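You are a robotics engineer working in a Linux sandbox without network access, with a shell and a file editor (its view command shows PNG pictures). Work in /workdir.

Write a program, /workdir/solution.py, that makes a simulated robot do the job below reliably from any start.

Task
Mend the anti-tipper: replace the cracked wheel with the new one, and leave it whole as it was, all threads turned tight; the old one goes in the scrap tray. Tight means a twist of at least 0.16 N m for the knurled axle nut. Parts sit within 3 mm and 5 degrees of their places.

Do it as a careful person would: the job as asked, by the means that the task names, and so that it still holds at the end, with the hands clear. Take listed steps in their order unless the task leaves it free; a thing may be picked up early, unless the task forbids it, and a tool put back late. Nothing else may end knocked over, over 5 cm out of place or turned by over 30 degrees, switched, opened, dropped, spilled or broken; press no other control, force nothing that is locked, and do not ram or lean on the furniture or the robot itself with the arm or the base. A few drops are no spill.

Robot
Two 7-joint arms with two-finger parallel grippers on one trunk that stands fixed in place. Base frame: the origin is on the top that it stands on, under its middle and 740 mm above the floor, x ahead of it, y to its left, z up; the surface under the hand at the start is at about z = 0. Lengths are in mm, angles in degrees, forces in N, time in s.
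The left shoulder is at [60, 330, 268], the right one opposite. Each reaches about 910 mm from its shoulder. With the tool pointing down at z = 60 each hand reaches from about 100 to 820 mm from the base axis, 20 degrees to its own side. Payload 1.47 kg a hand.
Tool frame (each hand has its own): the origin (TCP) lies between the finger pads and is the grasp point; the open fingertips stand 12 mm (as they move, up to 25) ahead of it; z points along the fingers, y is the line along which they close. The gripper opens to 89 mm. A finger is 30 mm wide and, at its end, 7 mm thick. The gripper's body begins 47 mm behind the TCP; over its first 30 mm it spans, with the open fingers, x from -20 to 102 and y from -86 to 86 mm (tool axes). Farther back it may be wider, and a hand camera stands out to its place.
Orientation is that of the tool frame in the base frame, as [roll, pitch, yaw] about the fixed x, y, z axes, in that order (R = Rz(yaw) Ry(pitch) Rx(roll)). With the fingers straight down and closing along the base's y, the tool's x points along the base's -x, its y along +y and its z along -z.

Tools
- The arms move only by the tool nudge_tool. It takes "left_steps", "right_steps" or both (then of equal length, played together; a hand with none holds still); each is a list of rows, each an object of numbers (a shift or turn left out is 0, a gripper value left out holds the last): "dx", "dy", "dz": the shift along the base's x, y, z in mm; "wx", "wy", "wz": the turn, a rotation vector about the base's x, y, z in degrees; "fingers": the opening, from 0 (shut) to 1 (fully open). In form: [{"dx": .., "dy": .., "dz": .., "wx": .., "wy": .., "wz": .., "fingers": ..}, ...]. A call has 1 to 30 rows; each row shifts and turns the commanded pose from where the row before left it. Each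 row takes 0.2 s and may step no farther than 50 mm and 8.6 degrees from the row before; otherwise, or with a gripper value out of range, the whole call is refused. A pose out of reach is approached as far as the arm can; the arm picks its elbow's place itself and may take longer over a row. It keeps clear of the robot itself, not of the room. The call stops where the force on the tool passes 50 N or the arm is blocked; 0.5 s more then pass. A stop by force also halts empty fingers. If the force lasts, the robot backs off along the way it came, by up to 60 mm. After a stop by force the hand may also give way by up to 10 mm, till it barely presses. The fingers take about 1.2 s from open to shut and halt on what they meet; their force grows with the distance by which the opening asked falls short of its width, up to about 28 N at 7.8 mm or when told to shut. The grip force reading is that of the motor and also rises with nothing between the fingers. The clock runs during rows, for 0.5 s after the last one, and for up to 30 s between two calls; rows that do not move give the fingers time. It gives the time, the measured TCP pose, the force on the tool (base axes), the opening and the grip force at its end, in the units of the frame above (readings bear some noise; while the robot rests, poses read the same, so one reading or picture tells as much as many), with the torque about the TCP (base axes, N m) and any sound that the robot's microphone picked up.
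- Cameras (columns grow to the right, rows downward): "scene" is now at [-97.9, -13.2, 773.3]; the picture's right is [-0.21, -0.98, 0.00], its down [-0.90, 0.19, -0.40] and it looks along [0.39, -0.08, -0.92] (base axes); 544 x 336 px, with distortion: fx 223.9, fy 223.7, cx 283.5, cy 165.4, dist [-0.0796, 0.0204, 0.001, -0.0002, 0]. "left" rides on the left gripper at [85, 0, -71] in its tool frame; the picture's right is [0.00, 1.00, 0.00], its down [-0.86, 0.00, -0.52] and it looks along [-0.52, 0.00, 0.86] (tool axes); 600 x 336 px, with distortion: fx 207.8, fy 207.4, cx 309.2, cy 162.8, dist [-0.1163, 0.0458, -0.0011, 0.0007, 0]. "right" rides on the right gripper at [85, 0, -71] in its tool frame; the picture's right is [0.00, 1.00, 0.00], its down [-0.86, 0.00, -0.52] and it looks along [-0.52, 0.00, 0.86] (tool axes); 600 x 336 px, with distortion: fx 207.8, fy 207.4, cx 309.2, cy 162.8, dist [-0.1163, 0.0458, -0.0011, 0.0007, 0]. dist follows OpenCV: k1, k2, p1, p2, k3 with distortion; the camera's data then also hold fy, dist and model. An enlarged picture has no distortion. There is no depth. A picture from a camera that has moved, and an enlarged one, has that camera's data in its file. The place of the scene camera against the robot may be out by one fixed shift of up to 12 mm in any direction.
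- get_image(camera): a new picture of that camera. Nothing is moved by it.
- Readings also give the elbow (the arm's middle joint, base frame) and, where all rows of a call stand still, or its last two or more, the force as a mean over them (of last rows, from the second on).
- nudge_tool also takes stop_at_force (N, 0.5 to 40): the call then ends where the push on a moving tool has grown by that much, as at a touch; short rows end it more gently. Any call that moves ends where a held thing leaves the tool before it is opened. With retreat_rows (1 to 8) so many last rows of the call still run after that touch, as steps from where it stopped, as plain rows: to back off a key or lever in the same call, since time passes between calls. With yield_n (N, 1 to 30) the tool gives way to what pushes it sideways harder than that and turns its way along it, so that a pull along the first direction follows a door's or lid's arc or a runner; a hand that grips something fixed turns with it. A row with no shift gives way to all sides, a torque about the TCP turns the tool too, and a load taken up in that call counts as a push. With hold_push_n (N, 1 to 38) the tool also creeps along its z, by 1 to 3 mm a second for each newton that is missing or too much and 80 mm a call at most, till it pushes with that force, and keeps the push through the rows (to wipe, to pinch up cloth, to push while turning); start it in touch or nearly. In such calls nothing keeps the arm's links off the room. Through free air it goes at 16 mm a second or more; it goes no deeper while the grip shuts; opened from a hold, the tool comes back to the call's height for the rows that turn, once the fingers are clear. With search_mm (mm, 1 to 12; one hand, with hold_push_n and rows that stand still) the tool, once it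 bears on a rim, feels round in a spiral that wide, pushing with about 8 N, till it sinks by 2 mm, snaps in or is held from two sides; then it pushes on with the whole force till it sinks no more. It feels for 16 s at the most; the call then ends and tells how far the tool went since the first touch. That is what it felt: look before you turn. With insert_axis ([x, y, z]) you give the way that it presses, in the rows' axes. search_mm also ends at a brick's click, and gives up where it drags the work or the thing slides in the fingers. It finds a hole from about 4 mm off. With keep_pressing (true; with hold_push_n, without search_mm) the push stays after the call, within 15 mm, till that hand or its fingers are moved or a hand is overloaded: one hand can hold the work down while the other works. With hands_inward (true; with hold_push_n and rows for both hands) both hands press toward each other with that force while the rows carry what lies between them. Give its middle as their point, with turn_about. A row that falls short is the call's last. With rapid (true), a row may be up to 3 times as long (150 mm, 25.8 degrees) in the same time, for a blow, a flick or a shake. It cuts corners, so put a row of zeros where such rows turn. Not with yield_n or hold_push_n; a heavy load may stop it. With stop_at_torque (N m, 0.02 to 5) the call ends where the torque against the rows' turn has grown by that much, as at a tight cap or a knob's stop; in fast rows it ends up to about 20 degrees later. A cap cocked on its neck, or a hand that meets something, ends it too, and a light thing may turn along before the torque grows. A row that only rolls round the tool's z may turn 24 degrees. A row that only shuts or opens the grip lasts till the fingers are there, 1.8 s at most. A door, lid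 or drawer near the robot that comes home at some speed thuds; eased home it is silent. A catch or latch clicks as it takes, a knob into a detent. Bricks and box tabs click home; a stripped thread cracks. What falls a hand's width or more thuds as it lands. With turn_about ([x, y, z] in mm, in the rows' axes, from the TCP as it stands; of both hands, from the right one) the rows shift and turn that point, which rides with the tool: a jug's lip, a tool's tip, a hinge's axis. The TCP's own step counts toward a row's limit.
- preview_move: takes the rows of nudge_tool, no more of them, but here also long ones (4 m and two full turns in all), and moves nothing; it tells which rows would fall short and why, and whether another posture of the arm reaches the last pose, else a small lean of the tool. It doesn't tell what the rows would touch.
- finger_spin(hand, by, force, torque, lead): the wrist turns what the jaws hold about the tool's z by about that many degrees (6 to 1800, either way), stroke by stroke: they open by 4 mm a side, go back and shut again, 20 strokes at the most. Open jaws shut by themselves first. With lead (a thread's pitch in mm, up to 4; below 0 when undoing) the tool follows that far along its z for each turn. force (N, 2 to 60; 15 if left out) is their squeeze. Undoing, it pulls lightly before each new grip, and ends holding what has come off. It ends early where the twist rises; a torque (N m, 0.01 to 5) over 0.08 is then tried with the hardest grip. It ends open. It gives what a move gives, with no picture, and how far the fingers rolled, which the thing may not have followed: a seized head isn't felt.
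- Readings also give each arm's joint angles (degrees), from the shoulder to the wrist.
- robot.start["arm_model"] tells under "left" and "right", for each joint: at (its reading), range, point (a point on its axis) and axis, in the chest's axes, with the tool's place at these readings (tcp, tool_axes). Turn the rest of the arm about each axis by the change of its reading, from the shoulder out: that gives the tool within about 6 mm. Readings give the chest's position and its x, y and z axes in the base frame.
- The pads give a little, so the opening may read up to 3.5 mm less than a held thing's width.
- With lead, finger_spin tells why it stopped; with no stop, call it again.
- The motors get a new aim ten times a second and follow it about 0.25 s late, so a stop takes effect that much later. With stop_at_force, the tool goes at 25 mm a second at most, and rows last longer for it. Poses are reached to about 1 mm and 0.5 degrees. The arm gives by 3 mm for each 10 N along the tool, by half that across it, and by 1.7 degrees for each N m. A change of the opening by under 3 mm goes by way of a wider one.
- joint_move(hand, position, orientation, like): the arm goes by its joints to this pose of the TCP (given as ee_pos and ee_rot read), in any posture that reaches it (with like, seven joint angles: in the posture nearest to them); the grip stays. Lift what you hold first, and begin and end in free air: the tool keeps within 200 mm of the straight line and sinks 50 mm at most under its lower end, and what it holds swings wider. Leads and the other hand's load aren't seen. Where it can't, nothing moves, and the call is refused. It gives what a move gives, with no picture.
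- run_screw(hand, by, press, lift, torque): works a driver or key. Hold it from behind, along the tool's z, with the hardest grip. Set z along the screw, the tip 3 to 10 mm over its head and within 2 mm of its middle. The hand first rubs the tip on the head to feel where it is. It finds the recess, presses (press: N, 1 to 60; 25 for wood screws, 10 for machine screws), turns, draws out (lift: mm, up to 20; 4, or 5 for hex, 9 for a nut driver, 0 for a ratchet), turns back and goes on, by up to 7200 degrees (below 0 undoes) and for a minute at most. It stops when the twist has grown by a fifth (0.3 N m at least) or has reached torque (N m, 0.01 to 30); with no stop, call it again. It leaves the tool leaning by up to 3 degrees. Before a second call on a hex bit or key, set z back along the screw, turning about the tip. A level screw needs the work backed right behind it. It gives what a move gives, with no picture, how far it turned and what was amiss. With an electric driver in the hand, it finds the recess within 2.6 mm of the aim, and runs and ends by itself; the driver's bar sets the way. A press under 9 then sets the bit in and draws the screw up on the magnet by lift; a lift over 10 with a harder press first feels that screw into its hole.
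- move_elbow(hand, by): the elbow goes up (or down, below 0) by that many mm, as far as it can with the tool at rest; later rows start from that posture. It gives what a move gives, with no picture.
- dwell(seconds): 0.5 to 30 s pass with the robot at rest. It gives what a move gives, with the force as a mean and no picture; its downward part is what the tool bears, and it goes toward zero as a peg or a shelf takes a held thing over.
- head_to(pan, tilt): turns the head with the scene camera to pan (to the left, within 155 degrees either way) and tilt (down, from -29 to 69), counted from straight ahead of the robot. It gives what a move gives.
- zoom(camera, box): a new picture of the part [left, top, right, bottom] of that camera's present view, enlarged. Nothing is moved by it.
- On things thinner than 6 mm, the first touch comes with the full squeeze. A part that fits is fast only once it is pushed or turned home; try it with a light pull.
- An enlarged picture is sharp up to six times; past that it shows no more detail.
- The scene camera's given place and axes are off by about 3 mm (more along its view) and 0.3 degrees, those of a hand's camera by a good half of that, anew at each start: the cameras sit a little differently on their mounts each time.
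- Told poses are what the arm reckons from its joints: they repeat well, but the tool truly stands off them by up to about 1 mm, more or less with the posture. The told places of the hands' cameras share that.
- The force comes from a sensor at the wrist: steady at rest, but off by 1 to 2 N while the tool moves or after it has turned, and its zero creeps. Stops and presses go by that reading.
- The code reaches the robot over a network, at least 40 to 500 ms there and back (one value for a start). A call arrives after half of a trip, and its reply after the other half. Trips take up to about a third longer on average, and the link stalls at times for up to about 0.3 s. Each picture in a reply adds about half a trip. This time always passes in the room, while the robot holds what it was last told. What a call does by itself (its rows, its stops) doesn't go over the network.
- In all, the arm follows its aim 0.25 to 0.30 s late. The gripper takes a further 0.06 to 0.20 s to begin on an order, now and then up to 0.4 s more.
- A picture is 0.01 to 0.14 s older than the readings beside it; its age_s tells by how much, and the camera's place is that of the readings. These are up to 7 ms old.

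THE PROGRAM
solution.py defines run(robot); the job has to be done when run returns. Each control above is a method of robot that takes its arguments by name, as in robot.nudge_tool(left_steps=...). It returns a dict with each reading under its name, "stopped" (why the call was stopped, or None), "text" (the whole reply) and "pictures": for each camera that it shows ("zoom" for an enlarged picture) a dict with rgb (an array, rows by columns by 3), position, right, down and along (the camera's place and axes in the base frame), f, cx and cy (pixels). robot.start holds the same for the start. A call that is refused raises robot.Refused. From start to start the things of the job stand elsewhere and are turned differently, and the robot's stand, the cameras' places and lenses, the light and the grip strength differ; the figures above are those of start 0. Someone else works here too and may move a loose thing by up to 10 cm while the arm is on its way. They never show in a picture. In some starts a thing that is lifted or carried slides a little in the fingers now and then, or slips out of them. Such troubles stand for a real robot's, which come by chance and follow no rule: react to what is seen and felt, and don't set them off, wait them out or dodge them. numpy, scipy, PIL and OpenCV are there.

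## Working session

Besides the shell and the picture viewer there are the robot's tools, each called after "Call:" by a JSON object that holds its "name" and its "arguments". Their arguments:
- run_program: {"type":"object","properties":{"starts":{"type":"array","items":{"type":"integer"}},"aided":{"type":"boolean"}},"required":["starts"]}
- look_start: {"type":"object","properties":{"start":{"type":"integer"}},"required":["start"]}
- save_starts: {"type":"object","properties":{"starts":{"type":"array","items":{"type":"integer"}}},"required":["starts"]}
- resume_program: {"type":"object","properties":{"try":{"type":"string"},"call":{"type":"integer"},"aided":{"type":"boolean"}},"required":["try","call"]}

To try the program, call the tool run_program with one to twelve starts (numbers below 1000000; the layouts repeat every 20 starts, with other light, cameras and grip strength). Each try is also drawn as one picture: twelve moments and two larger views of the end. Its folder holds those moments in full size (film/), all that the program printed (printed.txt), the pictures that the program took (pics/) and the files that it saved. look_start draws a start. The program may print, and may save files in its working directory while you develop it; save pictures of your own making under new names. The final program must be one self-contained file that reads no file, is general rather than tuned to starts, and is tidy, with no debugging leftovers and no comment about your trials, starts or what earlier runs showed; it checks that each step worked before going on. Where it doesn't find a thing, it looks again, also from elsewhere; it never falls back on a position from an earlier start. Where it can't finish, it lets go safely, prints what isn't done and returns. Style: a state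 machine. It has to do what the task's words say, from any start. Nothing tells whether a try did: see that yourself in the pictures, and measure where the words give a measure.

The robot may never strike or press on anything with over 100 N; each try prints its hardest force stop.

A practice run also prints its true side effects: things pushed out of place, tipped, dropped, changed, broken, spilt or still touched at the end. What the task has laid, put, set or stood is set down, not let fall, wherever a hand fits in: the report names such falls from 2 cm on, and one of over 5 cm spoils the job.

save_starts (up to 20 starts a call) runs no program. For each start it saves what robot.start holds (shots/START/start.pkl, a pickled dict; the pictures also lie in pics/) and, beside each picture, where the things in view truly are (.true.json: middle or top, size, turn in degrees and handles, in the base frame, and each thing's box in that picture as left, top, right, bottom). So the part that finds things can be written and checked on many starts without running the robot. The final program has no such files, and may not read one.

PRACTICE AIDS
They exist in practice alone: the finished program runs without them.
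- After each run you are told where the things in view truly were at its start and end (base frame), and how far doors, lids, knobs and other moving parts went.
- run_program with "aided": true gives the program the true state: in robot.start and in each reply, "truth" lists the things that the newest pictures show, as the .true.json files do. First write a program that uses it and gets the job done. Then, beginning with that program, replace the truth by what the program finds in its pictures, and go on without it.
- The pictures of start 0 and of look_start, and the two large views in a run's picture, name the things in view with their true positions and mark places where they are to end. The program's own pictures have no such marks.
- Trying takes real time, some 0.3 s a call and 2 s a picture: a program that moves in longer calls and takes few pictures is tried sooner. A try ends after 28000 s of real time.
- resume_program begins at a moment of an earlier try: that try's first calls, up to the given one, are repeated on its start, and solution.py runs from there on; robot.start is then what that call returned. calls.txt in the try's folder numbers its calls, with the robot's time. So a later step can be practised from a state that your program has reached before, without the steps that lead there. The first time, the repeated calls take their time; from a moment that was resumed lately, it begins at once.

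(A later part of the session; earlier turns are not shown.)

```bash
cd /workdir && sed -n 480,960p solution.py
```

```text
            centre = in_line(eye, point, floor + part.half)
            if self.floor(part, centre) == floor:
                return centre
        return in_line(eye, point, part.half)

    def way_out(self, part, place):
        """The level shift that takes a part through the most room into the most room."""
        shifts = at_height([np.outer([15, 30, 45], turn_2d(angle)[:, 0]) for angle in range(0, 360, 10)], 0)
        clear = self.clearance(at_height(place.centre, 0) + shifts, part, place.centre)
        best = np.argmax(clear.min(1) + clear.mean(1))
        return shifts[best, clear[best].argmax()]

    def free_spots(self):
        """Some bare places before the robot, apart from each other, with a cost for being cramped or far off."""
        points = at_height(self.grid[::3, ::3].reshape(-1, 2), 0)
        points = points[(points[:, 0] > 100) & (np.abs(points[:, 1]) < 260)]
        points = points[self.tray.beyond(points) > 0] if self.tray else points
        costs = (np.clip(55 - self.clearance(points), 0, None) / 4
                 + np.linalg.norm(points[:, :2] - self.axle, axis=1) / 50 + np.clip(240 - points[:, 0], 0, None) / 12)
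        spots = []
        for i in np.argsort(costs):
            if all(np.linalg.norm(points[i] - other) > 40 for _, other in spots):
                spots.append((costs[i], points[i]))
            if len(spots) == 8:
                break
        return spots


# ---------------------------------------------------------------------------- moving

FULL_OPENING = 89.0
TRAVEL_Z = 140.0        # TCP height at which fingers and load clear the work
HIGH_Z = 230.0          # TCP height from which the hand goes straight home
SWING_Z = 470.0         # TCP height at which the arm may swing into another posture
ELBOW_Z = 450.0         # elbow height from which the arm folds well as the hand goes down
WRIST_RANGE = 150.0     # the hand's heading stays this near to the arm's own direction
EASY_POSTURE = [0, 0, 0, 90, 0, 90, 0]
HEADINGS = range(-180, 180, 15)
LEANS = (0, 12, -12, 24, -24, 35, -35, -45, -55, -65)


def orientation(pose):
    return Rotation.from_euler('xyz', pose[..., 3:] + [180, 0, 0], degrees=True)


def to_base(pose, points):
    return pose[:3] + orientation(pose).apply(points)


def with_z(pose, z):
    return np.r_[pose[:2], z, pose[3:]]


def shifted(pose, shift):
    return np.r_[pose[:3] + shift, pose[3:]]


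def near_angle(angle, reference):
    return reference + (angle - reference + 180) % 360 - 180


def fingertip(opening):
    """How far the fingertips stand ahead of the TCP."""
    return np.interp(opening, [30, 45, 57, 70, 89], [25.2, 23.8, 21.8, 18.6, 12.5])


@cache
def hand_points(width, opening):
    """Points of the gripper and wrist, in the tool frame, as the fingers shut from `opening` to `width`."""
    gap, tip = opening / 2, fingertip(width)
    boxes = [((-15, 15), (width / 2, gap + 7), (tip - 12, tip)),        # fingertip
             ((-15, 15), (gap, gap + 14), (tip - 40, tip - 12)),        # finger
             ((-15, 15), (gap, gap + 26), (tip - 55, tip - 40)),        # link
             ((-15, 15), (gap, gap + 43), (-85, tip - 55)),             # knuckle
             ((-22, 22), (0, 54), (-82, -47)),                          # palm
             ((22, 104), (0, 22), (-115, -50)),                         # camera
             ((-57, -22), (0, 17), (-120, -82)),                        # block at the back
             ((-42, 42), (0, 54), (-180, -82)),                         # body
             ((-55, 55), (0, 55), (-240, -180))]                        # wrist
    return np.array([(x, side * y, z) for box in boxes for side in (1, -1) for x, y, z in product(
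        *(np.linspace(low, high, min(2 + int((high - low) / 12), 6)) for low, high in box))])


def poses_between(start, goal, step, turn):
    count = max(np.linalg.norm(goal[:3] - start[:3]) / step, np.abs(goal[3:] - start[3:]).sum() / turn, 1)
    return np.linspace(start, goal, int(np.ceil(count)) + 1)


def rows_between(start, goal, step, turn=8.2):
    way = poses_between(start, goal, step, turn)
    turned = orientation(way)
    steps = np.hstack([np.diff(way[:, :3], axis=0), (turned[1:] * turned[:-1].inv()).as_rotvec(degrees=True)])
    return [dict(zip(('dx', 'dy', 'dz', 'wx', 'wy', 'wz'), row)) for row in steps.tolist()]


class Grip(Enum):
    ACROSS = 'across its diameter'
    FACES = 'by its faces'
    TOP = 'with the shut fingertips on top of it'


@dataclass
class Hold:
    """How the hand has a part: the part's middle in the tool frame, and the lean that stands it upright."""
    part: Part
    centre: np.ndarray
    lean: float
    grip: Grip = Grip.ACROSS

    @classmethod
    def square(cls, part):
        return cls(part, np.array([0, 0, part.depth]), 0.0)

    @property
    def width(self):
        return {Grip.ACROSS: 2 * self.part.radius, Grip.FACES: 2 * self.part.half, Grip.TOP: 0}[self.grip]

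    @property
    def opening(self):
        return self.width + SPARE_OPENING if self.width else 0

    def as_seen(self, place, pose):
        """This hold, with the part and the hand where they are."""
        centre, axis = orientation(pose).inv().apply([place.centre - pose[:3], place.axis])
        return replace(self, centre=centre * [1, 0, 1], lean=round(np.degrees(np.arctan2(-axis[0], -axis[2]))))

    def stand(self, lean):
        """How high the part's middle is over its lowest point at this lean."""
        return self.part.stand(90 if self.grip is Grip.FACES else lean - self.lean)

    def overhang(self, lean):
        """How far the fingertips come below the part's middle at this lean."""
        cos, sin = np.cos(np.radians(lean)), np.sin(np.radians(lean))
        return (fingertip(self.width) - self.centre[2]) * cos + 15 * abs(sin) - self.centre[0] * sin

    def pose(self, centre, lean, heading):
        """The pose that brings the part's middle to `centre`, or as near as keeps the fingertips off its floor."""
        pose = np.r_[centre, 0, lean, heading]
        lift = max(self.overhang(lean) + 2 - self.stand(lean), 0)
        return shifted(pose, lift * UP - orientation(pose).apply(self.centre))

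    def awkwardness(self, lean):
        """The cost of setting the part down at this lean: it should end upright, with the hand leaning little."""
        tilt = abs(near_angle(lean - self.lean, 0)) if self.grip is Grip.ACROSS else 0
        return (lean / 20) ** 2 + tilt / 6 + max(tilt - 22, 0) / 3

    def settings(self, spots):
        """Options for setting the part down at one of the spots."""
        leans = {*LEANS, np.clip(self.lean, min(LEANS), max(LEANS))}
        return [Option(cost + self.awkwardness(lean), self.pose(spot + self.stand(lean) * UP, lean, heading), self)
                for cost, spot in spots for lean in leans for heading in HEADINGS]


class Option(NamedTuple):
    """A way to bring the hand to a part, and what speaks against it."""
    cost: float
    pose: np.ndarray
    hold: Hold


def grasps(part, place, grip):
    """Options for taking a lying part with this grip."""
    if grip is Grip.FACES:
        ways = [(place.bearing + turn, 0) for turn in (90, -90) if abs(place.tilt - 90) < 10]
    elif 0 < place.tilt < 180:
        ways = [(place.bearing, place.tilt), (place.bearing + 180, -place.tilt)]
    else:
        ways = [(heading, place.tilt) for heading in HEADINGS]
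    options = []
    for (heading, tilt), lean, along in product(ways, LEANS, (-10, -5, 0, 5, 10)):
        hold = Hold(part, np.array([along, 0, part.depth]), lean - tilt, grip)
        cost = 2 * bool(lean) + (lean / 20) ** 2 + abs(along - np.clip(lean / 3, -10, 10)) / 3
        options.append(Option(cost + min(map(hold.awkwardness, LEANS)), hold.pose(place.centre, lean, heading), hold))
    return options


def touches(part, place):
    """Options for bringing the shut fingertips just over the top of a lying part."""
    points = place.circles(part.circles).reshape(-1, 3)
    top = points[points[:, 2] > points[:, 2].max() - 1].mean(0) + 4 * UP
    options = []
    for heading, lean in product(HEADINGS, LEANS):
        tip = np.array([15 * np.sign(lean), 0, fingertip(0)])
        pose = np.r_[top, 0, lean, heading]
        pose = shifted(pose, -orientation(pose).apply(tip))
        options.append(Option(2 * bool(lean) + (lean / 20) ** 2, pose, Hold(part, tip, 0, Grip.TOP)))
    return options


class Camera:
    """A camera, with the colour that the table has in it and the error of its told place."""

    def __init__(self, robot, name):
        self.robot, self.name = robot, name
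        self.table = np.array([4.7, -0.16, -0.2], np.float32)
        self.error = np.zeros(3)        # in the axes of what carries the camera
        self.carrier = np.eye(3)

    def wide(self):
        picture = self.robot.get_image(camera=self.name)['pictures'][self.name]
        table = table_colour(picture)
        self.table = self.table if table is None else table
        return View(picture, self.table, -self.carrier @ self.error)

    def close_up(self, wide, centre, reach):
        """An enlarged view of all that lies within `reach` (x, y, z) of `centre` in the wide view."""
        corners = centre + (np.indices((2, 2, 2)).reshape(3, -1).T * 2 - 1) * reach
        pixels = np.clip(wide.project(corners), 0, wide.size)
        low, high = pixels.min(0), pixels.max(0)
        half = wide.size / 2 * np.clip(((high - low) / wide.size).max(), 1 / 6, 1)
        middle = np.clip((low + high) / 2, half, wide.size - half)
        reply = self.robot.zoom(camera=self.name, box=[int(edge) for edge in (*(middle - half), *(middle + half))])
        return View(reply['pictures']['zoom'], self.table, -self.carrier @ self.error)


class Arm:
    def __init__(self, robot, name):
        self.robot, self.name = robot, name
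        model = robot.start['arm_model'][name]
        self.shoulder = np.array(model['point'][0][:2])
        self.side = np.sign(self.shoulder[1])
        self.wrist_sense = -np.sign(np.dot(model['axis'][6], model['tool_axes'][2]))
        self.home = np.array([300.0, self.side * 360, 350, 0, 0, 0])
        self.camera = Camera(robot, name)
        self.reply = robot.start
        self.aim = self.pose        # the commanded pose
        self.load = None            # the hold on the part in the fingers
        self.axle = None            # where this arm finds the axle
        self.failed = []            # poses that have not worked out

    def read(self, key):
        return np.asarray(self.reply[f'{self.name}_{key}'], float)

    def bearing(self, point):
        return np.degrees(np.arctan2(point[1] - self.shoulder[1], point[0] - self.shoulder[0]))

    @property
    def pose(self):
        position, (roll, lean, heading) = self.read('ee_pos'), self.read('ee_rot')
        wound = self.bearing(position) + self.wrist_sense * self.read('joint angles')[6]
        return np.r_[position, near_angle(roll, 180) - 180, lean, near_angle(heading, wound)]

    @property
    def is_home(self):
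        return np.abs(self.aim - self.home).max() < 1

    def misgivings(self, poses):
        """The cost of each pose for being like one that has not worked out, or merely in the same place."""
        like = np.abs(poses - np.reshape(self.failed, (-1, 1, 6))) < [15, 15, 15, 5, 8, 25]
        return 50 * like.all(2).sum(0) + 8 * like[..., :2].all(2).any(0)

    def choose(self, options):
        """The option that suits this arm best, with its heading wound to suit the wrist."""
        costs, poses = np.array([option.cost for option in options]), np.array([option.pose for option in options])
        bearings = self.bearing(poses.T)
        poses = np.column_stack([poses[:, :5], near_angle(poses[:, 5], bearings)])
        folded = np.clip(300 - np.linalg.norm(poses[:, :2] - self.shoulder, axis=1), 0, None)
        costs = (costs + (folded / 35) ** 2 + np.abs(poses[:, 5] - self.aim[5]) / 100
                 + 1.5 * (poses[:, 1] * self.side < 0) + 3 * self.is_home + self.misgivings(poses))
        costs[np.abs(poses[:, 5] - bearings) > WRIST_RANGE] = np.inf
        return Option(costs.min(), poses[costs.argmin()], options[costs.argmin()].hold)

    @contextmanager
    def trying(self, pose):
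        """Remember the pose as one to shun if what is done with it does not work out."""
        try:
            yield
        except Setback:
            self.failed.append(pose)
            raise

    def look(self, centre=None, reach=None):
        """The hand camera's wide view, or its close-up of a place."""
        self.camera.carrier = orientation(self.pose).as_matrix()
        wide = self.camera.wide()
        return wide if centre is None else self.camera.close_up(wide, centre, reach)

    def nudge(self, rows, **options):
        """Play rows; tells whether they ran without a stop."""
        self.reply = self.robot.nudge_tool(**{f'{self.name}_steps': rows}, **options)
        if self.reply['stopped']:
            self.aim = self.pose
        if self.load and self.read('opening') < self.load.width / 2:
            part, self.load = self.load.part, None
            raise Setback(f'the {part.name} has left the fingers')
        return not self.reply['stopped']

    def move(self, goal, step=None, **options):
        """Go straight toward a pose; tells whether that ran without a stop."""
        start = self.aim if self.is_at(self.aim, 1.5) else self.pose
        rows = rows_between(start, goal, step or (20 if self.load else 45))
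        free = all(self.nudge(rows[i:i + 30], **options) for i in range(0, len(rows), 30))
        self.aim = goal if free and self.is_at(goal, 5) else self.pose
        return free

    def is_at(self, goal, tolerance):
        miss = self.pose - goal
        return np.abs(miss[:3]).max() < tolerance and np.abs(near_angle(miss[3:], 0)).max() < 0.6 * tolerance

    def go(self, *way, **options):
        """Go through the poses and arrive at the last."""
        for goal in way:
            if np.abs(goal - self.aim).max() > 0.2:
                if not (self.move(goal, **options) and self.is_at(goal, 5 if goal is way[-1] else 25)):
                    raise Setback(f'the {self.name} hand was held up')

    def ease_to(self, goal):
        with self.trying(goal):
            self.go(goal, step=5, stop_at_force=6)

    def rise(self):
        """Go up to travel height, or as near to it as the arm can."""
        if self.aim[2] < TRAVEL_Z - 1 and not self.move(with_z(self.aim, TRAVEL_Z), step=5, stop_at_force=20):
            raise Setback(f'the {self.name} hand is caught')

    def raise_elbow(self):
        sag = float(ELBOW_Z - self.read('elbow')[2])
        if sag > 40:
            with suppress(self.robot.Refused):
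                self.reply = self.robot.move_elbow(hand=self.name, by=sag)

    def lift_clear(self):
        """Rise; a hand that is caught lets go and draws back along its fingers first."""
        try:
            self.rise()
        except Setback:
            self.open(self.load.opening if self.load else self.read('opening'))
            self.move(np.r_[to_base(self.aim, [0, 0, -25]), self.aim[3:]], step=5, stop_at_force=20)
            self.rise()

    def open(self, opening):
        self.load = None
        self.nudge([{'fingers': min(opening / FULL_OPENING, 1.0)}])

    def grip(self, hold):
        self.nudge([{'fingers': 0.0}])
        if abs(self.read('opening') + 1 - hold.width) > 3.5:
            self.open(hold.opening)
            self.failed.append(self.aim)
            raise Setback(f'the fingers missed the {hold.part.name}')
        self.load = hold

    def drag(self, shift):
        """Press lightly on what is under the fingertips, and slide it along."""
        rows = rows_between(self.aim, shifted(self.aim, shift), 3)
        self.nudge([{'dz': 0.0}] * 10 + rows, hold_push_n=6, insert_axis=[0, 0, -1], stop_at_force=25)
        self.aim = self.pose

    def spin(self, by, **options):
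        self.load = None
        self.reply = self.robot.finger_spin(hand=self.name, by=by, lead=float(np.sign(by) * PITCH), **options)
        self.aim = self.pose
        return self.reply['text']

    def twist(self):
        """The torque on the hand about the vertical, N m."""
        return float(self.read('wrist_torque')[2])

    def reaches(self, way):
        rows = [row for a, b in zip([self.aim, *way], way) for row in rows_between(a, b, 600, 120)]
        return 'every row is in reach' in self.robot.preview_move(**{f'{self.name}_steps': rows})['text']

    def ways_over(self, goal):
        """Ways to travel height over a pose: the direct one, and one that turns the hand in front of the trunk."""
        over = with_z(goal, max(goal[2], TRAVEL_Z))
        start = with_z(self.aim, max(self.aim[2], min(over[2], HIGH_Z)))
        end = with_z(goal, max(over[2], min(start[2], HIGH_Z)))
        front = [230, np.clip(goal[1], -120, 120), TRAVEL_Z + 20, 0, 0]
        return [start, end, over], [np.r_[front, start[5]], np.r_[front, end[5]], over]

    def go_home(self):
        """Park the hand out of the way."""
        if not self.is_home:
            self.rise()
            ways = self.ways_over(self.home)
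            self.go(*next((way for way in ways if self.reaches(way)), ways[-1]))
            if np.abs(self.read('joint angles')[[0, 2, 4]]).max() > 60:
                self.unwind()

    def unwind(self):
        """From home, swing the arm out of a twisted posture."""
        with suppress(Setback, self.robot.Refused):
            self.go(with_z(self.home, SWING_Z))
            self.reply = self.robot.joint_move(hand=self.name, position=self.aim[:3].tolist(),
                                               orientation=[180, 0, 0], like=EASY_POSTURE)
        self.go(self.home)


# ---------------------------------------------------------------------------- the job

SURE_MATCH = 0.8        # for a part that may be anywhere and in any pose
GOOD_MATCH = 0.7        # for a part that may be anywhere on the table
FAIR_MATCH = 0.58       # for a part in the one place where it is looked for
POOR_MATCH = 0.3        # for a part that the fingers may hide
ATTEMPTS = 12
WORK_CENTRE, WORK_REACH = np.array([200.0, 20.0, 0.0]), np.array([230.0, 340.0, 0.0])


class State(Enum):
    SURVEY = 'find the work'
    CAP_OFF = 'take off the cap'
    NUT_OFF = 'take off the nut'
    SCRAP = 'lay the cracked wheel in the scrap tray'
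    WHEEL_ON = 'put on the new wheel'
    NUT_ON = 'put on the nut'
    TIGHTEN = 'tighten the nut'
    CAP_ON = 'put on the cap'
    CHECK = 'check the finished work'
    DONE = 'nothing'


class Job:
    def __init__(self, robot):
        self.robot = robot
        self.arms = [Arm(robot, 'left'), Arm(robot, 'right')]
        self.scene = Camera(robot, 'scene')
        self.axle = self.tray = self.room = None
        self.mounted = [OLD_WHEEL, NUT, CAP]
        self.scrapped = False   # whether the cracked wheel has been laid down in the tray
        self.last_seen = {NEW_WHEEL: WORK_CENTRE}
        self.first_view = self.view = None      # the scene camera's
        self.earlier = {}       # for each part, the scene camera's views from before it was last lifted
        self.setbacks = 0       # in the present state

    # ------------------------------------------------------------------ looking

    def survey(self):
        """Move the hands out of the scene camera's way and map the table."""
        for arm in self.arms:
            arm.go_home()
        self.view = self.scene.close_up(self.scene.wide(), WORK_CENTRE, WORK_REACH)
        self.tray = spot_tray(self.view, WORK_CENTRE, 360) or self.tray
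        if self.axle is not None:
            self.room = Room(self.axle, self.tray, self.mounted)
            for part in sorted(self.last_seen, key=lambda part: -part.radius):
                if part not in self.mounted and not self.holder(part):
                    for centre in self.candidates(self.view, part, WORK_CENTRE, 420)[:1]:
                        self.room.lying[part] = Place(centre, UP)
            self.room.map(self.view)
        return self.view

    def views(self):
        """Views of the table, for as long as more are asked for: from the head, then from each hand."""
        yield self.survey()
        for y in (360, 120, -60):
            for arm in self.arms:
                self.park_others(arm)
                arm.go(*arm.ways_over(np.r_[320, arm.side * y, 320, 0, 0, 0])[0])
                yield arm.look()

    def candidates(self, view, part, centre, half):
        """Where the part may be lying, the likeliest first."""
        earlier = self.earlier.get(part, ()) if view is self.view else ()
        found = [(score, self.room.landing(part, view.position, place))
                 for score, place in spot(view, part, centre, half, part.half, earlier)]
        found.sort(key=lambda pair: (300 + np.linalg.norm((pair[1] - self.last_seen[part])[:2])) / pair[0])
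        return [place for _, place in found if np.linalg.norm(place[:2] - self.axle) > 12]

    def see_lying(self, arm, part, centre):
        """The exact place of the part if it lies at or near `centre`, or None."""
        wide = arm.look()
        self.room.carve(wide)
        guesses = [centre, *self.candidates(wide, part, centre, 120)[:2]]
        for propped, enough in ((False, GOOD_MATCH), (True, SURE_MATCH)):
            best = Place(centre, UP)
            for guess in guesses:
                if best.match < SURE_MATCH:
                    view = arm.camera.close_up(wide, guess, 1.3 * part.radius + 8)
                    place = fit_resting(view, part, guess, self.room.floor(part, guess), propped)
                    best = max(best, place, key=lambda place: place.match)
            if best.match >= enough:
                self.last_seen[part] = best.centre
                self.room.enter(part, best)
                return best
        return None

    def still_lies(self, arm, part, place):
        """Whether the part shows in this place between the open fingers."""
        view = arm.look(place.centre, part.radius + 8)
        return fit(view, [part], place, (2, 2, 0.5, 2, 2, 2)).match > POOR_MATCH
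```

```bash
cd /workdir && sed -n 960,1420p solution.py
```

```text
    def see_on_axle(self, arm, part):
        """The part's exact place on the axle, at whatever height, or None."""
        view = arm.look(at_height(arm.axle, part.seat + 5), part.radius + 6)
        places = [fit(view, [part], Place(at_height(arm.axle, z), UP), (0.5, 0.5, 8, 2, 2, 0.1))
                  for z in np.arange(part.seat, STUD_TOP + part.half, 10)]
        places = [place for place in places if place.match > FAIR_MATCH and place.centre[2] > part.seat - 4
                  and np.linalg.norm(place.centre[:2] - arm.axle) < 3]
        return max(places, key=lambda place: place.match, default=None)

    def see_held(self, arm):
        """The exact place of the part in the fingers, or None; a part that has slid gets its hold set right."""
        part, pose = arm.load.part, arm.pose
        centre, axes = to_base(pose, arm.load.centre), orientation(pose).as_matrix()
        view = arm.look(centre, part.radius + 8)
        swivels = Rotation.from_rotvec([side * tilt * axes[:, 1] for tilt in part.tilts for side in (1, -1)], True)
        place = max((fit(view, [part], Place(centre, axis), (5, 0.5, 3, 2, 10, 2), axes) for axis in swivels.apply(UP)),
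                    key=lambda place: place.support)
        if place.match < FAIR_MATCH:
            return None
        if place.tilt > 4 or np.linalg.norm(place.centre - centre) > 4:
            arm.load = arm.load.as_seen(place, pose)
        return place

    def calibrate(self, arm):
        """Look at the axle from two opposite sides; that tells both its place and the camera's error."""
        sightings = []
        for side in (-90, 90):
            self.travel([Option(3 * abs(turn), np.r_[self.axle, TRAVEL_Z, 0, 0, side + turn], Hold.square(CAP))
                         for turn in range(-30, 31, 15)], [arm])
            wide = arm.look()
            rough = spot(wide, OLD_WHEEL, self.axle, 40, OLD_WHEEL.seat)
            if not rough:
                raise Setback('the axle is not where it was seen')
            view = arm.camera.close_up(wide, rough[0][1] + 10 * UP, 36)
            place = fit(view, self.mounted, Place(rough[0][1], UP), (8, 8, 4, 0.3, 0.3, 0.1))
            if place.match < GOOD_MATCH:
                raise Setback('the wheel, nut and cap do not show clearly')
            sightings.append((place.centre, arm.camera.carrier))
        terms = np.vstack([np.hstack([np.eye(3)[:, :2], carrier]) for _, carrier in sightings])
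        values = np.concatenate([centre - OLD_WHEEL.seat * UP for centre, _ in sightings])
        answer = np.linalg.lstsq(terms, values, rcond=None)[0]
        arm.axle, arm.camera.error = answer[:2], arm.camera.error + answer[2:]

    # ------------------------------------------------------------------ planning

    def holder(self, part):
        return next((arm for arm in self.arms if arm.load and arm.load.part is part), None)

    def park_others(self, arm):
        for other in self.arms:
            if other is not arm:
                other.go_home()

    def crowding(self, pose, hold):
        """The cost of what stands near the hand in this pose."""
        points = to_base(pose, hand_points(hold.width, hold.opening))
        clear = np.sort(self.room.clearance(points, hold.part, to_base(pose, hold.centre)))
        return (np.mean(np.clip(10 - clear[:12], 0, 40) ** 2) / 12 + 20 * (clear[0] < 2) + np.sum(clear < 0) / 4
                + 1000 * (points[:, 2].min() < 0.5))

    def brushes(self, way, hold):
        """Whether the hand may touch something on this way."""
        poses = [pose for a, b in zip(way, way[1:]) for pose in poses_between(a, b, 40, 20) if pose[2] < HIGH_Z]
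        return any(self.crowding(pose, hold) > 20 for pose in poses)

    def route(self, arm, goal, hold):
        """A way over the pose from which the hand can get down to it, or None."""
        ways = sorted(arm.ways_over(goal), key=lambda way: self.brushes(way, hold))
        return next((way for way in ways if arm.reaches([*way, goal])), None)

    def plan(self, options, arms):
        """Of the options and the arms, the best pair that is in reach; and the way there."""
        options = [Option(cost + self.crowding(pose, hold), pose, hold) for cost, pose, hold in options]
        for _ in range(25):
            arm, best = min(((arm, arm.choose(options)) for arm in arms), key=lambda pair: pair[1].cost)
            if best.cost > 500:
                break
            self.park_others(arm)
            arm.rise()
            way = self.route(arm, best.pose, best.hold)
            if way:
                return arm, best, way
            arm.failed.append(best.pose)
        raise Setback(f'no hand can reach the place for the {best.hold.part.name}')

    def travel(self, options, arms):
        """Bring the best arm over the best option's pose; returns the arm, the pose and the hold."""
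        arm, (_, goal, hold), way = self.plan(options, arms)
        with arm.trying(goal):
            if self.brushes(way, hold):
                arm.go(*way, step=5, stop_at_force=10)
            else:
                arm.go(*way)
        arm.raise_elbow()
        return arm, goal, hold

    def over_axle(self, hold, arms):
        """Bring one of the arms over the axle, headed so that it can work there with this hold."""
        seat = at_height(self.axle, hold.part.seat)
        arm, *_ = self.travel([Option(0, hold.pose(seat, hold.lean, heading), hold) for heading in HEADINGS], arms)
        arm.go(shifted(arm.aim, at_height(arm.axle - self.axle, 0)))
        return arm

    def ways_to_take(self, part, place, reluctance):
        """Options for taking a lying part, and at an extra cost those that only bring it into the open."""
        direct = grasps(part, place, Grip.ACROSS)
        shift = self.room.way_out(part, place) - 5 * UP
        drags = [Option(cost + self.crowding(shifted(pose, shift), hold), pose, hold)
                 for cost, pose, hold in touches(part, place)]
        drags_tray = place.tilt == 0 and self.room.floor(part, place.centre) == TRAY_FLOOR
        extra = reluctance + 30 * drags_tray + min(option.cost for option in direct)
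        return direct + [Option(cost + extra, *rest) for cost, *rest in drags + grasps(part, place, Grip.FACES)]

    def tray_spots(self):
        along = turn_2d(self.tray.yaw)[:, 0]
        return [(abs(shift) / 18, at_height(self.tray.centre + shift * along, TRAY_FLOOR)) for shift in (0, 18, -18)]

    # ------------------------------------------------------------------ handling

    def close_in(self, arm, part):
        """From over the axle, bring the open fingers round the part there."""
        arm.open(part.opening)
        place = self.see_on_axle(arm, part)
        if place is None:
            arm.failed.append(with_z(arm.aim, part.seat + part.depth))
            raise Setback(f'the {part.name} does not show on the axle')
        arm.ease_to(np.r_[arm.axle, place.centre[2] + part.depth, 0, 0, arm.aim[5]])
        return place

    def reach_for(self, part, spots):
        """Bring over the axle the arm that can best take the part from there to one of the spots."""
        hold = Hold.square(part)
        return self.over_axle(hold, [self.plan(hold.settings(spots), self.arms)[0]])

    def take(self, arm, hold):
        arm.grip(hold)
        self.earlier[hold.part] = self.first_view, self.view

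    def lift_off(self, arm, part):
        self.take(arm, Hold.square(part))
        arm.go(with_z(arm.aim, STUD_TOP + part.half + part.depth + 8), step=4, stop_at_force=20)
        self.mounted.remove(part)
        self.last_seen[part] = arm.pose[:3]
        arm.rise()

    def visit(self, part, centre, sides):
        """The exact place of the part if a hand's camera sees it near `centre` from one of so many sides, or None."""
        for _ in range(sides):
            with suppress(Setback):
                arm, goal, _ = self.travel(grasps(part, Place(centre, UP), Grip.ACROSS), self.arms)
                arm.open(part.opening)
                place = self.see_lying(arm, part, centre)
                if place:
                    return place
                arm.failed.append(goal)
        return None

    def find_lying(self, part):
        """Look for a loose part till a hand's camera sees it closely."""
        tried = []
        for view in self.views():
            for centre in self.candidates(view, part, WORK_CENTRE, 420)[:3]:
                if all(np.linalg.norm(centre - other) > 20 for other in tried):
                    place = self.visit(part, centre, sides=1 if tried else 2)
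                    if place:
                        return place
                    tried.append(centre)
        raise Setback(f'the {part.name} does not show anywhere in reach')

    def come_at(self, part, reluctance):
        """Bring the fingers round a lying part or onto it, following it if it is moved."""
        place = self.find_lying(part)
        for _ in range(5):
            arm, goal, hold = self.travel(self.ways_to_take(part, place, reluctance), self.arms)
            arm.open(max(hold.opening, part.opening))
            planned, place = place, self.see_lying(arm, part, place.centre)
            if place is None:
                arm.failed.append(goal)
                raise Setback(f'the {part.name} is no longer where it was seen')
            goal = shifted(goal, place.centre - planned.centre)
            if place.is_near(planned) and arm.reaches([goal]):
                arm.open(hold.opening)
                with arm.trying(goal):
                    arm.ease_to(shifted(goal, (2 * part.stand(place.tilt) + 10) * UP))
                if hold.grip is Grip.TOP or self.still_lies(arm, part, place):
                    arm.ease_to(goal)
                    return arm, hold, place
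        arm.failed.append(goal)
        raise Setback(f'the {part.name} keeps moving')

    def pick_up(self, part):
        """Take a lying part across its diameter; one that is hemmed in is first brought into the open."""
        for reluctance in (30 - 10 * self.setbacks, 30, 30, np.inf):
            arm, hold, place = self.come_at(part, reluctance)
            if hold.grip is Grip.TOP:
                arm.drag(self.room.way_out(part, place))
                continue
            self.take(arm, hold.as_seen(place, arm.aim))
            arm.rise()
            if hold.grip is Grip.FACES:
                self.set_aside(arm)
            else:
                break
        return arm

    def set_down(self, arm, goal):
        """Lower the load till it bears at about this pose, and let go."""
        part = arm.load.part
        self.last_seen[part] = goal[:3]
        arm.ease_to(with_z(goal, goal[2] + 14))
        if arm.move(with_z(goal, goal[2] - 10), step=1.2, stop_at_force=3):
            arm.failed.append(goal)
            raise Setback(f'nothing bears the {part.name}')
        arm.open(arm.load.opening)
        arm.rise()

    def set_aside(self, arm):
        """Set the load down on a bare part of the table, as near to upright as the hand can turn it."""
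        part = arm.load.part
        _, goal, hold = self.travel(arm.load.settings(self.room.free_spots()), [arm])
        below = square_grid(to_base(goal, hold.centre), part.radius + 8, 2.0)
        if goal[4] > -30 and arm.look().kinds(below, 0)['table'].mean() < 0.5:
            arm.failed.append(goal)
            raise Setback(f'the place for the {part.name} is not bare')
        self.set_down(arm, goal)

    def fetch(self, part):
        """Bring the part over the axle, upright and firmly held; returns the arm and the part's place."""
        for _ in range(6):
            arm = self.holder(part)
            if arm:
                self.survey()
            else:
                arm = self.pick_up(part)
            if -45 <= arm.load.lean <= 35 and arm.load.overhang(arm.load.lean) < part.half:
                self.over_axle(arm.load, [arm])
                place = self.see_held(arm)
                if place and place.tilt < 4 and -4 < part.half - arm.load.overhang(arm.load.lean) < part.half + 4:
                    return arm, place
            self.set_aside(arm)
        raise Setback(f'the {part.name} does not sit square in the fingers')

    def put_on(self, part, height):
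        """Set the part on the axle with its middle at `height`, and look that it is there."""
        if part in self.mounted:
            arm = self.over_axle(Hold.square(part), self.arms)
            below = self.close_in(arm, part).centre[2] - arm.aim[2]
            arm.grip(Hold.square(part))
        else:
            arm, place = self.fetch(part)
            below = place.centre[2] - arm.pose[2]
            mouth = place.centre - part.half * place.axis
            arm.go(np.r_[arm.pose[:2] + arm.axle - mouth[:2], arm.aim[2:]])
        arm.move(with_z(arm.aim, height - below), step=3, stop_at_force=3)
        for _ in range(3):
            arm.nudge([{'dz': 0.0}] * 10, hold_push_n=part.push, search_mm=4, insert_axis=[0, 0, -1])
            arm.aim = arm.pose
            if arm.pose[2] + below < height + 2.5:
                break
        else:
            raise Setback(f'the {part.name} does not go down on the axle')
        arm.open(part.opening)
        if abs(arm.aim[4]) > 15:
            self.over_axle(Hold.square(part), [arm])
        place = self.see_on_axle(arm, part)
        if place is None or place.centre[2] > height + 1.3 or place.tilt > 5:
            raise Setback(f'the {part.name} does not sit in its place')
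        if part not in self.mounted:
            self.mounted.append(part)

    def is_on_axle(self, part):
        """Look for the part on the axle, from a second side if it does not show from the first."""
        for _ in range(2):
            arm = self.over_axle(Hold.square(part), self.arms)
            if self.see_on_axle(arm, part):
                return True
            arm.failed.append(with_z(arm.aim, part.seat + part.depth))
        del arm.failed[-1]
        return False

    def recover(self, part):
        """After a setback: free the hands, and find out whether the part in work is on the axle."""
        for arm in self.arms:
            arm.lift_clear()
        if part and not (part is OLD_WHEEL and NEW_WHEEL in self.mounted):
            there = not self.holder(part) and self.is_on_axle(part)
            self.mounted[:] = [other for other in self.mounted if other is not part] + [part] * there
            self.last_seen.setdefault(part, at_height(self.axle, 0))

    # ------------------------------------------------------------------ the states

    def find_work(self):
        self.robot.head_to(pan=0, tilt=67)
        for view in self.views():
            found = spot(view, OLD_WHEEL, WORK_CENTRE, 400, OLD_WHEEL.seat)
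            if found:
                break
        else:
            raise Setback('the cracked wheel does not show')
        self.axle = found[0][1][:2]
        view = self.survey()
        for arm in self.arms:
            self.calibrate(arm)
        self.axle = np.mean([arm.axle for arm in self.arms], 0)
        for _, place in spot(view, OLD_WHEEL, self.axle, 30, OLD_WHEEL.seat)[:1]:
            self.scene.error[:2] += place[:2] - self.axle
        self.first_view = self.survey()
        return State.CAP_OFF

    def take_off_cap(self):
        self.survey()
        if CAP in self.mounted:
            arm = self.reach_for(CAP, self.room.free_spots())
            self.close_in(arm, CAP)
            self.lift_off(arm, CAP)
        if self.holder(CAP):
            self.set_aside(self.holder(CAP))
        return State.NUT_OFF

    def take_off_nut(self):
        self.survey()
        if NUT in self.mounted:
            arm = self.reach_for(NUT, self.room.free_spots())
            for _ in range(8):
                self.close_in(arm, NUT)
                if 'come off' in arm.spin(-720, force=60):
                    break
            else:
                raise Setback('the nut does not come off')
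            self.lift_off(arm, NUT)
        if self.holder(NUT):
            self.set_aside(self.holder(NUT))
        return State.SCRAP

    def scrap_wheel(self):
        self.tray = next(filter(None, (spot_tray(view, WORK_CENTRE, 360) for view in self.views())), None)
        if self.tray is None:
            raise Setback('the scrap tray does not show')
        self.room.tray = self.tray
        if self.scrapped and self.wheel_in_tray():
            return State.CHECK if CAP in self.mounted else State.WHEEL_ON
        if OLD_WHEEL in self.mounted:
            arm = self.reach_for(OLD_WHEEL, self.tray_spots())
            self.close_in(arm, OLD_WHEEL)
            self.lift_off(arm, OLD_WHEEL)
        self.scrapped = self.wheel_in_tray()
        arm = self.holder(OLD_WHEEL) or self.pick_up(OLD_WHEEL)
        for _ in range(4):
            _, goal, _ = self.travel(arm.load.settings(self.tray_spots()), [arm])
            planned = self.tray
            self.tray = self.room.tray = spot_tray(arm.look(), planned.centre, 120) or planned
            shift = at_height(self.tray.centre - planned.centre, 0)
            if (np.linalg.norm(shift) < 6 and abs(near_angle(2 * (self.tray.yaw - planned.yaw), 0)) < 20
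                    and arm.reaches([shifted(goal, shift)])):
                self.set_down(arm, shifted(goal, shift))
                self.scrapped = True
                return State.SCRAP
        raise Setback('the scrap tray keeps moving')

    def wheel_in_tray(self):
        place = self.room.lying.get(OLD_WHEEL)
        return place is not None and self.tray.beyond(place.centre) < 6 - OLD_WHEEL.radius

    def put_on_wheel(self):
        self.put_on(NEW_WHEEL, NEW_WHEEL.seat)
        return State.NUT_ON

    def put_on_nut(self):
        self.put_on(NUT, NUT.seat + THREAD_LENGTH)
        return State.TIGHTEN

    def tighten_nut(self):
        if NUT not in self.mounted:
            return State.NUT_ON
        hold = Hold.square(NUT)
        arm = self.over_axle(hold, [min(self.arms, key=lambda arm: np.linalg.norm(arm.aim[:2] - self.axle))])
        for _ in range(8):
            self.close_in(arm, NUT)
            if 'twist' in arm.spin(720, force=30, torque=0.25):
                break
        if self.close_in(arm, NUT).centre[2] > NUT.seat + 1.3:
            arm.spin(-360, force=60)
            raise Setback('the nut does not run down its thread')
        self.over_axle(hold, [arm])
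        self.close_in(arm, NUT)
        idle = arm.twist()
        arm.grip(hold)
        peak = idle
        for _ in range(10):
            arm.move(arm.aim - [0, 0, 0, 0, 0, 4])
            peak = max(peak, arm.twist())
        arm.open(NUT.opening)
        twist = peak - max(idle, arm.twist())
        if twist < TIGHT + 0.03:
            raise Setback(f'the nut took only {twist:.2f} N m')
        print(f'The nut is tight: {twist:.2f} N m.')
        return State.CAP_ON

    def put_on_cap(self):
        self.put_on(CAP, CAP.seat)
        return State.CHECK

    def check(self):
        self.survey()
        if not self.wheel_in_tray():
            return State.SCRAP
        if CAP not in self.mounted:
            return State.CAP_ON
        arm = self.over_axle(Hold.square(CAP), self.arms)
        seat = at_height(arm.axle, NEW_WHEEL.seat)
        place = fit(arm.look(seat + 10 * UP, 36), [NEW_WHEEL, NUT, CAP], Place(seat, UP), (1, 1, 3, 2, 2, 0.1))
        arm.go_home()
        if place.match < FAIR_MATCH or np.linalg.norm(place.centre - seat) > 3 or place.tilt > 5:
            raise Setback('the wheel, nut and cap do not show in their places')
        return State.DONE

    def run(self):
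        steps = {State.SURVEY: (self.find_work, None),
                 State.CAP_OFF: (self.take_off_cap, CAP),
                 State.NUT_OFF: (self.take_off_nut, NUT),
                 State.SCRAP: (self.scrap_wheel, OLD_WHEEL),
                 State.WHEEL_ON: (self.put_on_wheel, NEW_WHEEL),
                 State.NUT_ON: (self.put_on_nut, NUT),
                 State.TIGHTEN: (self.tighten_nut, NUT),
                 State.CAP_ON: (self.put_on_cap, CAP),
                 State.CHECK: (self.check, CAP)}
        visits = dict.fromkeys(steps, 0)
        state = State.SURVEY
        while state is not State.DONE and visits[state] < ATTEMPTS:
            visits[state] += 1
            step, part = steps[state]
            try:
                if self.setbacks:
                    self.recover(part)
                state, self.setbacks = step(), 0
                for arm in self.arms:
                    arm.failed.clear()
            except (Setback, self.robot.Refused) as trouble:
                print(f'While trying to {state.value}: {trouble}.')
                self.setbacks += 1
        if state is State.DONE:
            print('The anti-tipper is mended.')
        else:
            self.give_up(list(steps)[list(steps).index(state):])

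    def give_up(self, left_over):
        """Set down what the hands hold, move them clear, and tell what is left to do."""
        for arm in self.arms * 3:
            try:
                arm.lift_clear()
                if arm.load:
                    self.set_aside(arm)
                arm.go_home()
            except (Setback, self.robot.Refused) as trouble:
                print(f'While moving clear: {trouble}.')
        print('Not done:', '; '.join(state.value for state in left_over))


def run(robot):
    Job(robot).run()
```

View /workdir/runs/049_start126/film.png

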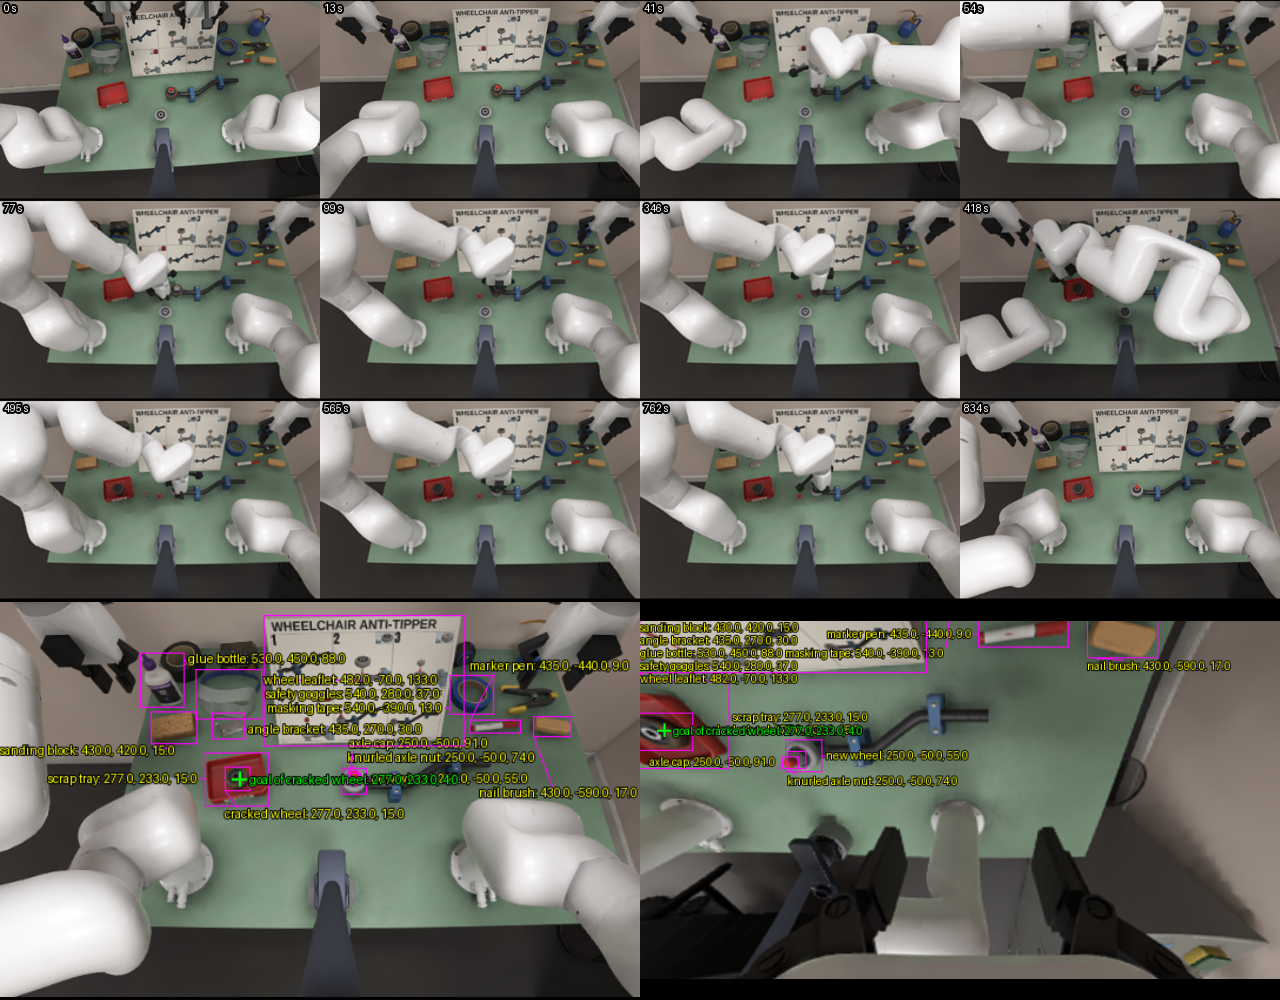

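```bash
cd /workdir && ls runs/049_start126/pics | tail -30; ls runs/049_start128/pics | tail -16; cat dev/mk.sh; cat src/z_dev.py; ls dev
```

```text
280_zoom.json
280_zoom.png
285_left.json
285_left.png
286_zoom.json
286_zoom.png
290_left.json
290_left.png
291_zoom.json
291_zoom.png
295_left.json
295_left.png
296_zoom.json
296_zoom.png
303_left.json
303_left.png
304_zoom.json
304_zoom.png
310_left.json
310_left.png
311_zoom.json
311_zoom.png
316_scene.json
316_scene.png
317_zoom.json
317_zoom.png
322_right.json
322_right.png
323_zoom.json
323_zoom.png
306_right.json
306_right.png
307_zoom.json
307_zoom.png
313_right.json
313_right.png
314_zoom.json
314_zoom.png
319_scene.json
319_scene.png
320_zoom.json
320_zoom.png
325_right.json
325_right.png
326_zoom.json
326_zoom.png
cd /workdir; cat src/a_parts.py src/b_vision.py src/c_arm.py src/d_job.py > final.py
if [ "$1" = final ]; then cp final.py solution.py; else cat final.py src/z_dev.py $1 > solution.py; fi
python3 -c "import ast;ast.parse(open('/workdir/solution.py').read())"; wc -l final.py


# ---- development only: logging against the truth
import json as _json, traceback as _tb, pickle as _pk
_LOG=open('log.txt','w',buffering=1); _REC=[]
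_NAMES={'cracked wheel':'cracked wheel','new wheel':'new wheel','axle nut':'knurled axle nut','axle cap':'axle cap'}
np.set_printoptions(precision=1,suppress=True,linewidth=200)
_STD=('ee_pos','ee_rot','ft_force','wrist_torque','opening','gripper_force','joint angles','elbow')
class _Proxy:
    def __init__(s,r): s._r=r; s.n=0; s.t=0; s.truth={}; s.start=r.start; s.Refused=r.Refused; s.pv=0; s.pic=-1; s.job=None; s.quiet=0
    def __getattr__(s,name):
        f=getattr(s._r,name)
        def call(**k):
            s.n+=1
            r=f(**k)
            if name=='preview_move': s.pv+=1; return r
            s.t=r.get('time',s.t)
            if name in('get_image','zoom'):
                s.pic+=1; s.truth={}
                for t in r.get('truth',[]):
                    if 'centre' in t: s.truth[t['name']]=t
            else:
                ex=[l.replace('the force on the tool changed by as much as was asked; the commanded pose now lies on the row','TOUCH@@').split('@@')[0].replace('approached as far as the arm can: ','')[:170] for l in r['text'].split('\n') if l and not l.startswith(('left_','right_','chest','head','time','left joints allow','right joints allow','stops so far'))]
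                h=k.get('hand') or ('left' if 'left_steps' in k else 'right')
                if ex or name!='nudge_tool': log(name,h,{a:b for a,b in k.items() if 'steps' not in a and a not in('hand','insert_axis','position','orientation','like')},r[h+'_ee_pos'],r[h+'_ee_rot'],'op',r[h+'_opening'],ex)
            return r
        return call
def log(*a): print('%4d %6.1f'%(_P.n,_P.t),*a,file=_LOG)
def _true(part): return _P.truth.get(_NAMES[part.name])
def _show(tag,part,p):
    t=_true(part)
    if p is None: log('  ',tag,part.name,'NONE',t and (t['centre'],t['tilt']))
    else: log('  ',tag,part.name,p.centre,'tilt %.1f b %.0f m %.2f'%(p.tilt,p.bearing,p.match),*(('ERR',p.centre-t['centre'],'true tilt',t['tilt']) if t else ()))
def _rec(kind,view,stack,p,**k):
    _REC.append(dict(kind=kind,pic=_P.pic,stack=[q.name for q in stack],pos=view.position.tolist(),table=[float(x) for x in _P.table],centre=p.centre.tolist(),axis=p.axis.tolist(),match=p.match,true=_true(stack[0]),**k))
_fit=fit
def fit(view,stack,guess,slack,frame=np.eye(3)):
    p=_fit(view,stack,guess,slack,frame)
    if not _P.quiet: _rec('fit',view,stack,p,guess=guess.centre.tolist(),gaxis=guess.axis.tolist(),slack=list(slack),frame=frame.tolist())
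    if len(stack)>1: _show('stack',stack[0],p)
    return p
_fr=fit_resting
def fit_resting(view,part,point,floor,propped=False):
    _P.quiet=1; p=_fr(view,part,point,floor,propped); _P.quiet=0
    _rec('prop' if propped else 'rest',view,[part],p,point=point.tolist(),floor=floor); _show('prop' if propped else 'rest',part,p); return p
_Vi=View.__init__
def _vi(s,p,table,shift): _P.table=table; _Vi(s,p,table,shift)
View.__init__=_vi
def _wrap(name,after=None,cls=Job):
    f=getattr(cls,name)
    def g(s,*a,**k):
        if not after: log('>',name,*[getattr(x,'name',x) for x in a])
        r=f(s,*a,**k)
        if after: after(s,r,*a)
        return r
    setattr(cls,name,g)
def _pl(s,r,*a):
    c,p,h=r[1]
    log('   plan',h.part.name,r[0].name,p,'' if h.grip is Grip.ACROSS else h.grip.name,'x%d'%h.centre[0] if h.centre[0] else '','cost %.0f'%c,'previews',_P.pv,'clear %.0f'%s.room.clearance(to_base(p,hand_points(h.width,h.opening)),h.part,to_base(p,h.centre)).min()); _P.pv=0
_wrap('go',lambda s,r,*a: None,Arm); _go=Arm.go
def _g(s,*way,**o):
    if o.get('stop_at_force')==10: log('   GUARDED',s.name,way[-1])
    return _go(s,*way,**o)
Arm.go=_g
_wrap('drag',lambda s,r,shift: log('   drag',shift,s.aim),Arm)
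def _sv(s,r):
    t=_P.truth.get('scrap tray')
    log('   survey tray',s.tray and (s.tray.centre,s.tray.yaw),t and (t['centre'][:2],t['yaw']),*([(p.name[:8],pl.centre[:2].round().tolist(),_true(p) and (round(np.linalg.norm(pl.centre[:2]-_true(p)['centre'][:2])),_true(p)['tilt'])) for p,pl in s.room.lying.items()] if s.room else []))
    if s.room:
        for p in s.last_seen:
            if p not in s.room.lying and p not in s.mounted and not s.holder(p): log('   NOT SEEN',p.name,_true(p))
_wrap('plan',_pl); _wrap('survey',_sv); _wrap('calibrate',lambda s,r,arm: log('   calibrated',arm.name,arm.axle,arm.camera.error))
_wrap('see_on_axle',lambda s,r,arm,part:_show('on axle',part,r)); _wrap('see_held',lambda s,r,arm:_show('held',arm.load.part,r))
_wrap('grip',lambda s,r,hold: log('   grip',s.name,hold.part.name,hold.centre,hold.lean,'op',s.read('opening'),'q',s.read('joint angles').round(),'elbow',s.read('elbow').round()),Arm)
for _n in 'find_work take_off_cap take_off_nut scrap_wheel put_on_wheel put_on_nut tighten_nut put_on_cap check recover pick_up set_aside'.split(): _wrap(_n)
def _si(s,*a): Exception.__init__(s,*a); log('SETBACK',*a)
Setback.__init__=_si
_st=spot_tray
def spot_tray(view,centre,half):
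    r=_st(view,centre,half); t=_P.truth.get('scrap tray')
    if half<200: log('   tray',r,t and (t['centre'],t['yaw']))
    return r
def main(job): job.run()
def run(robot):
    global _P
    _P=_Proxy(robot)
    try: main(Job(_P))
    except Exception as e: log(_tb.format_exc()); print('CRASH',repr(e))
    finally: _json.dump(_REC,open('fits.json','w'))
chaos.py
dry.py
ds.json
ds.py
e1.py
e10.py
e11.py
e12.py
e13.py
e14.py
e15.py
e16.py
e17.py
e18.py
e19.py
e2.py
e20.py
e21.py
e3.py
e4.py
e5.py
e6.py
e7.py
e8.py
e9.py
final_041.py
kin.py
last.sh
lg.sh
lib.py
mk.sh
mont.py
p1.py
p2.py
p3.py
p4.py
p5.py
p6.py
p7.py
rect.py
solution_037.py
sub.py
t_room.py
vt.py
```

```bash
cd /workdir && grep -h -i -E "click|snap|sank|sunk|first touch" runs/048_start*/printed.txt | cut -c1-420 | head -60
```

```text
(no output)
```

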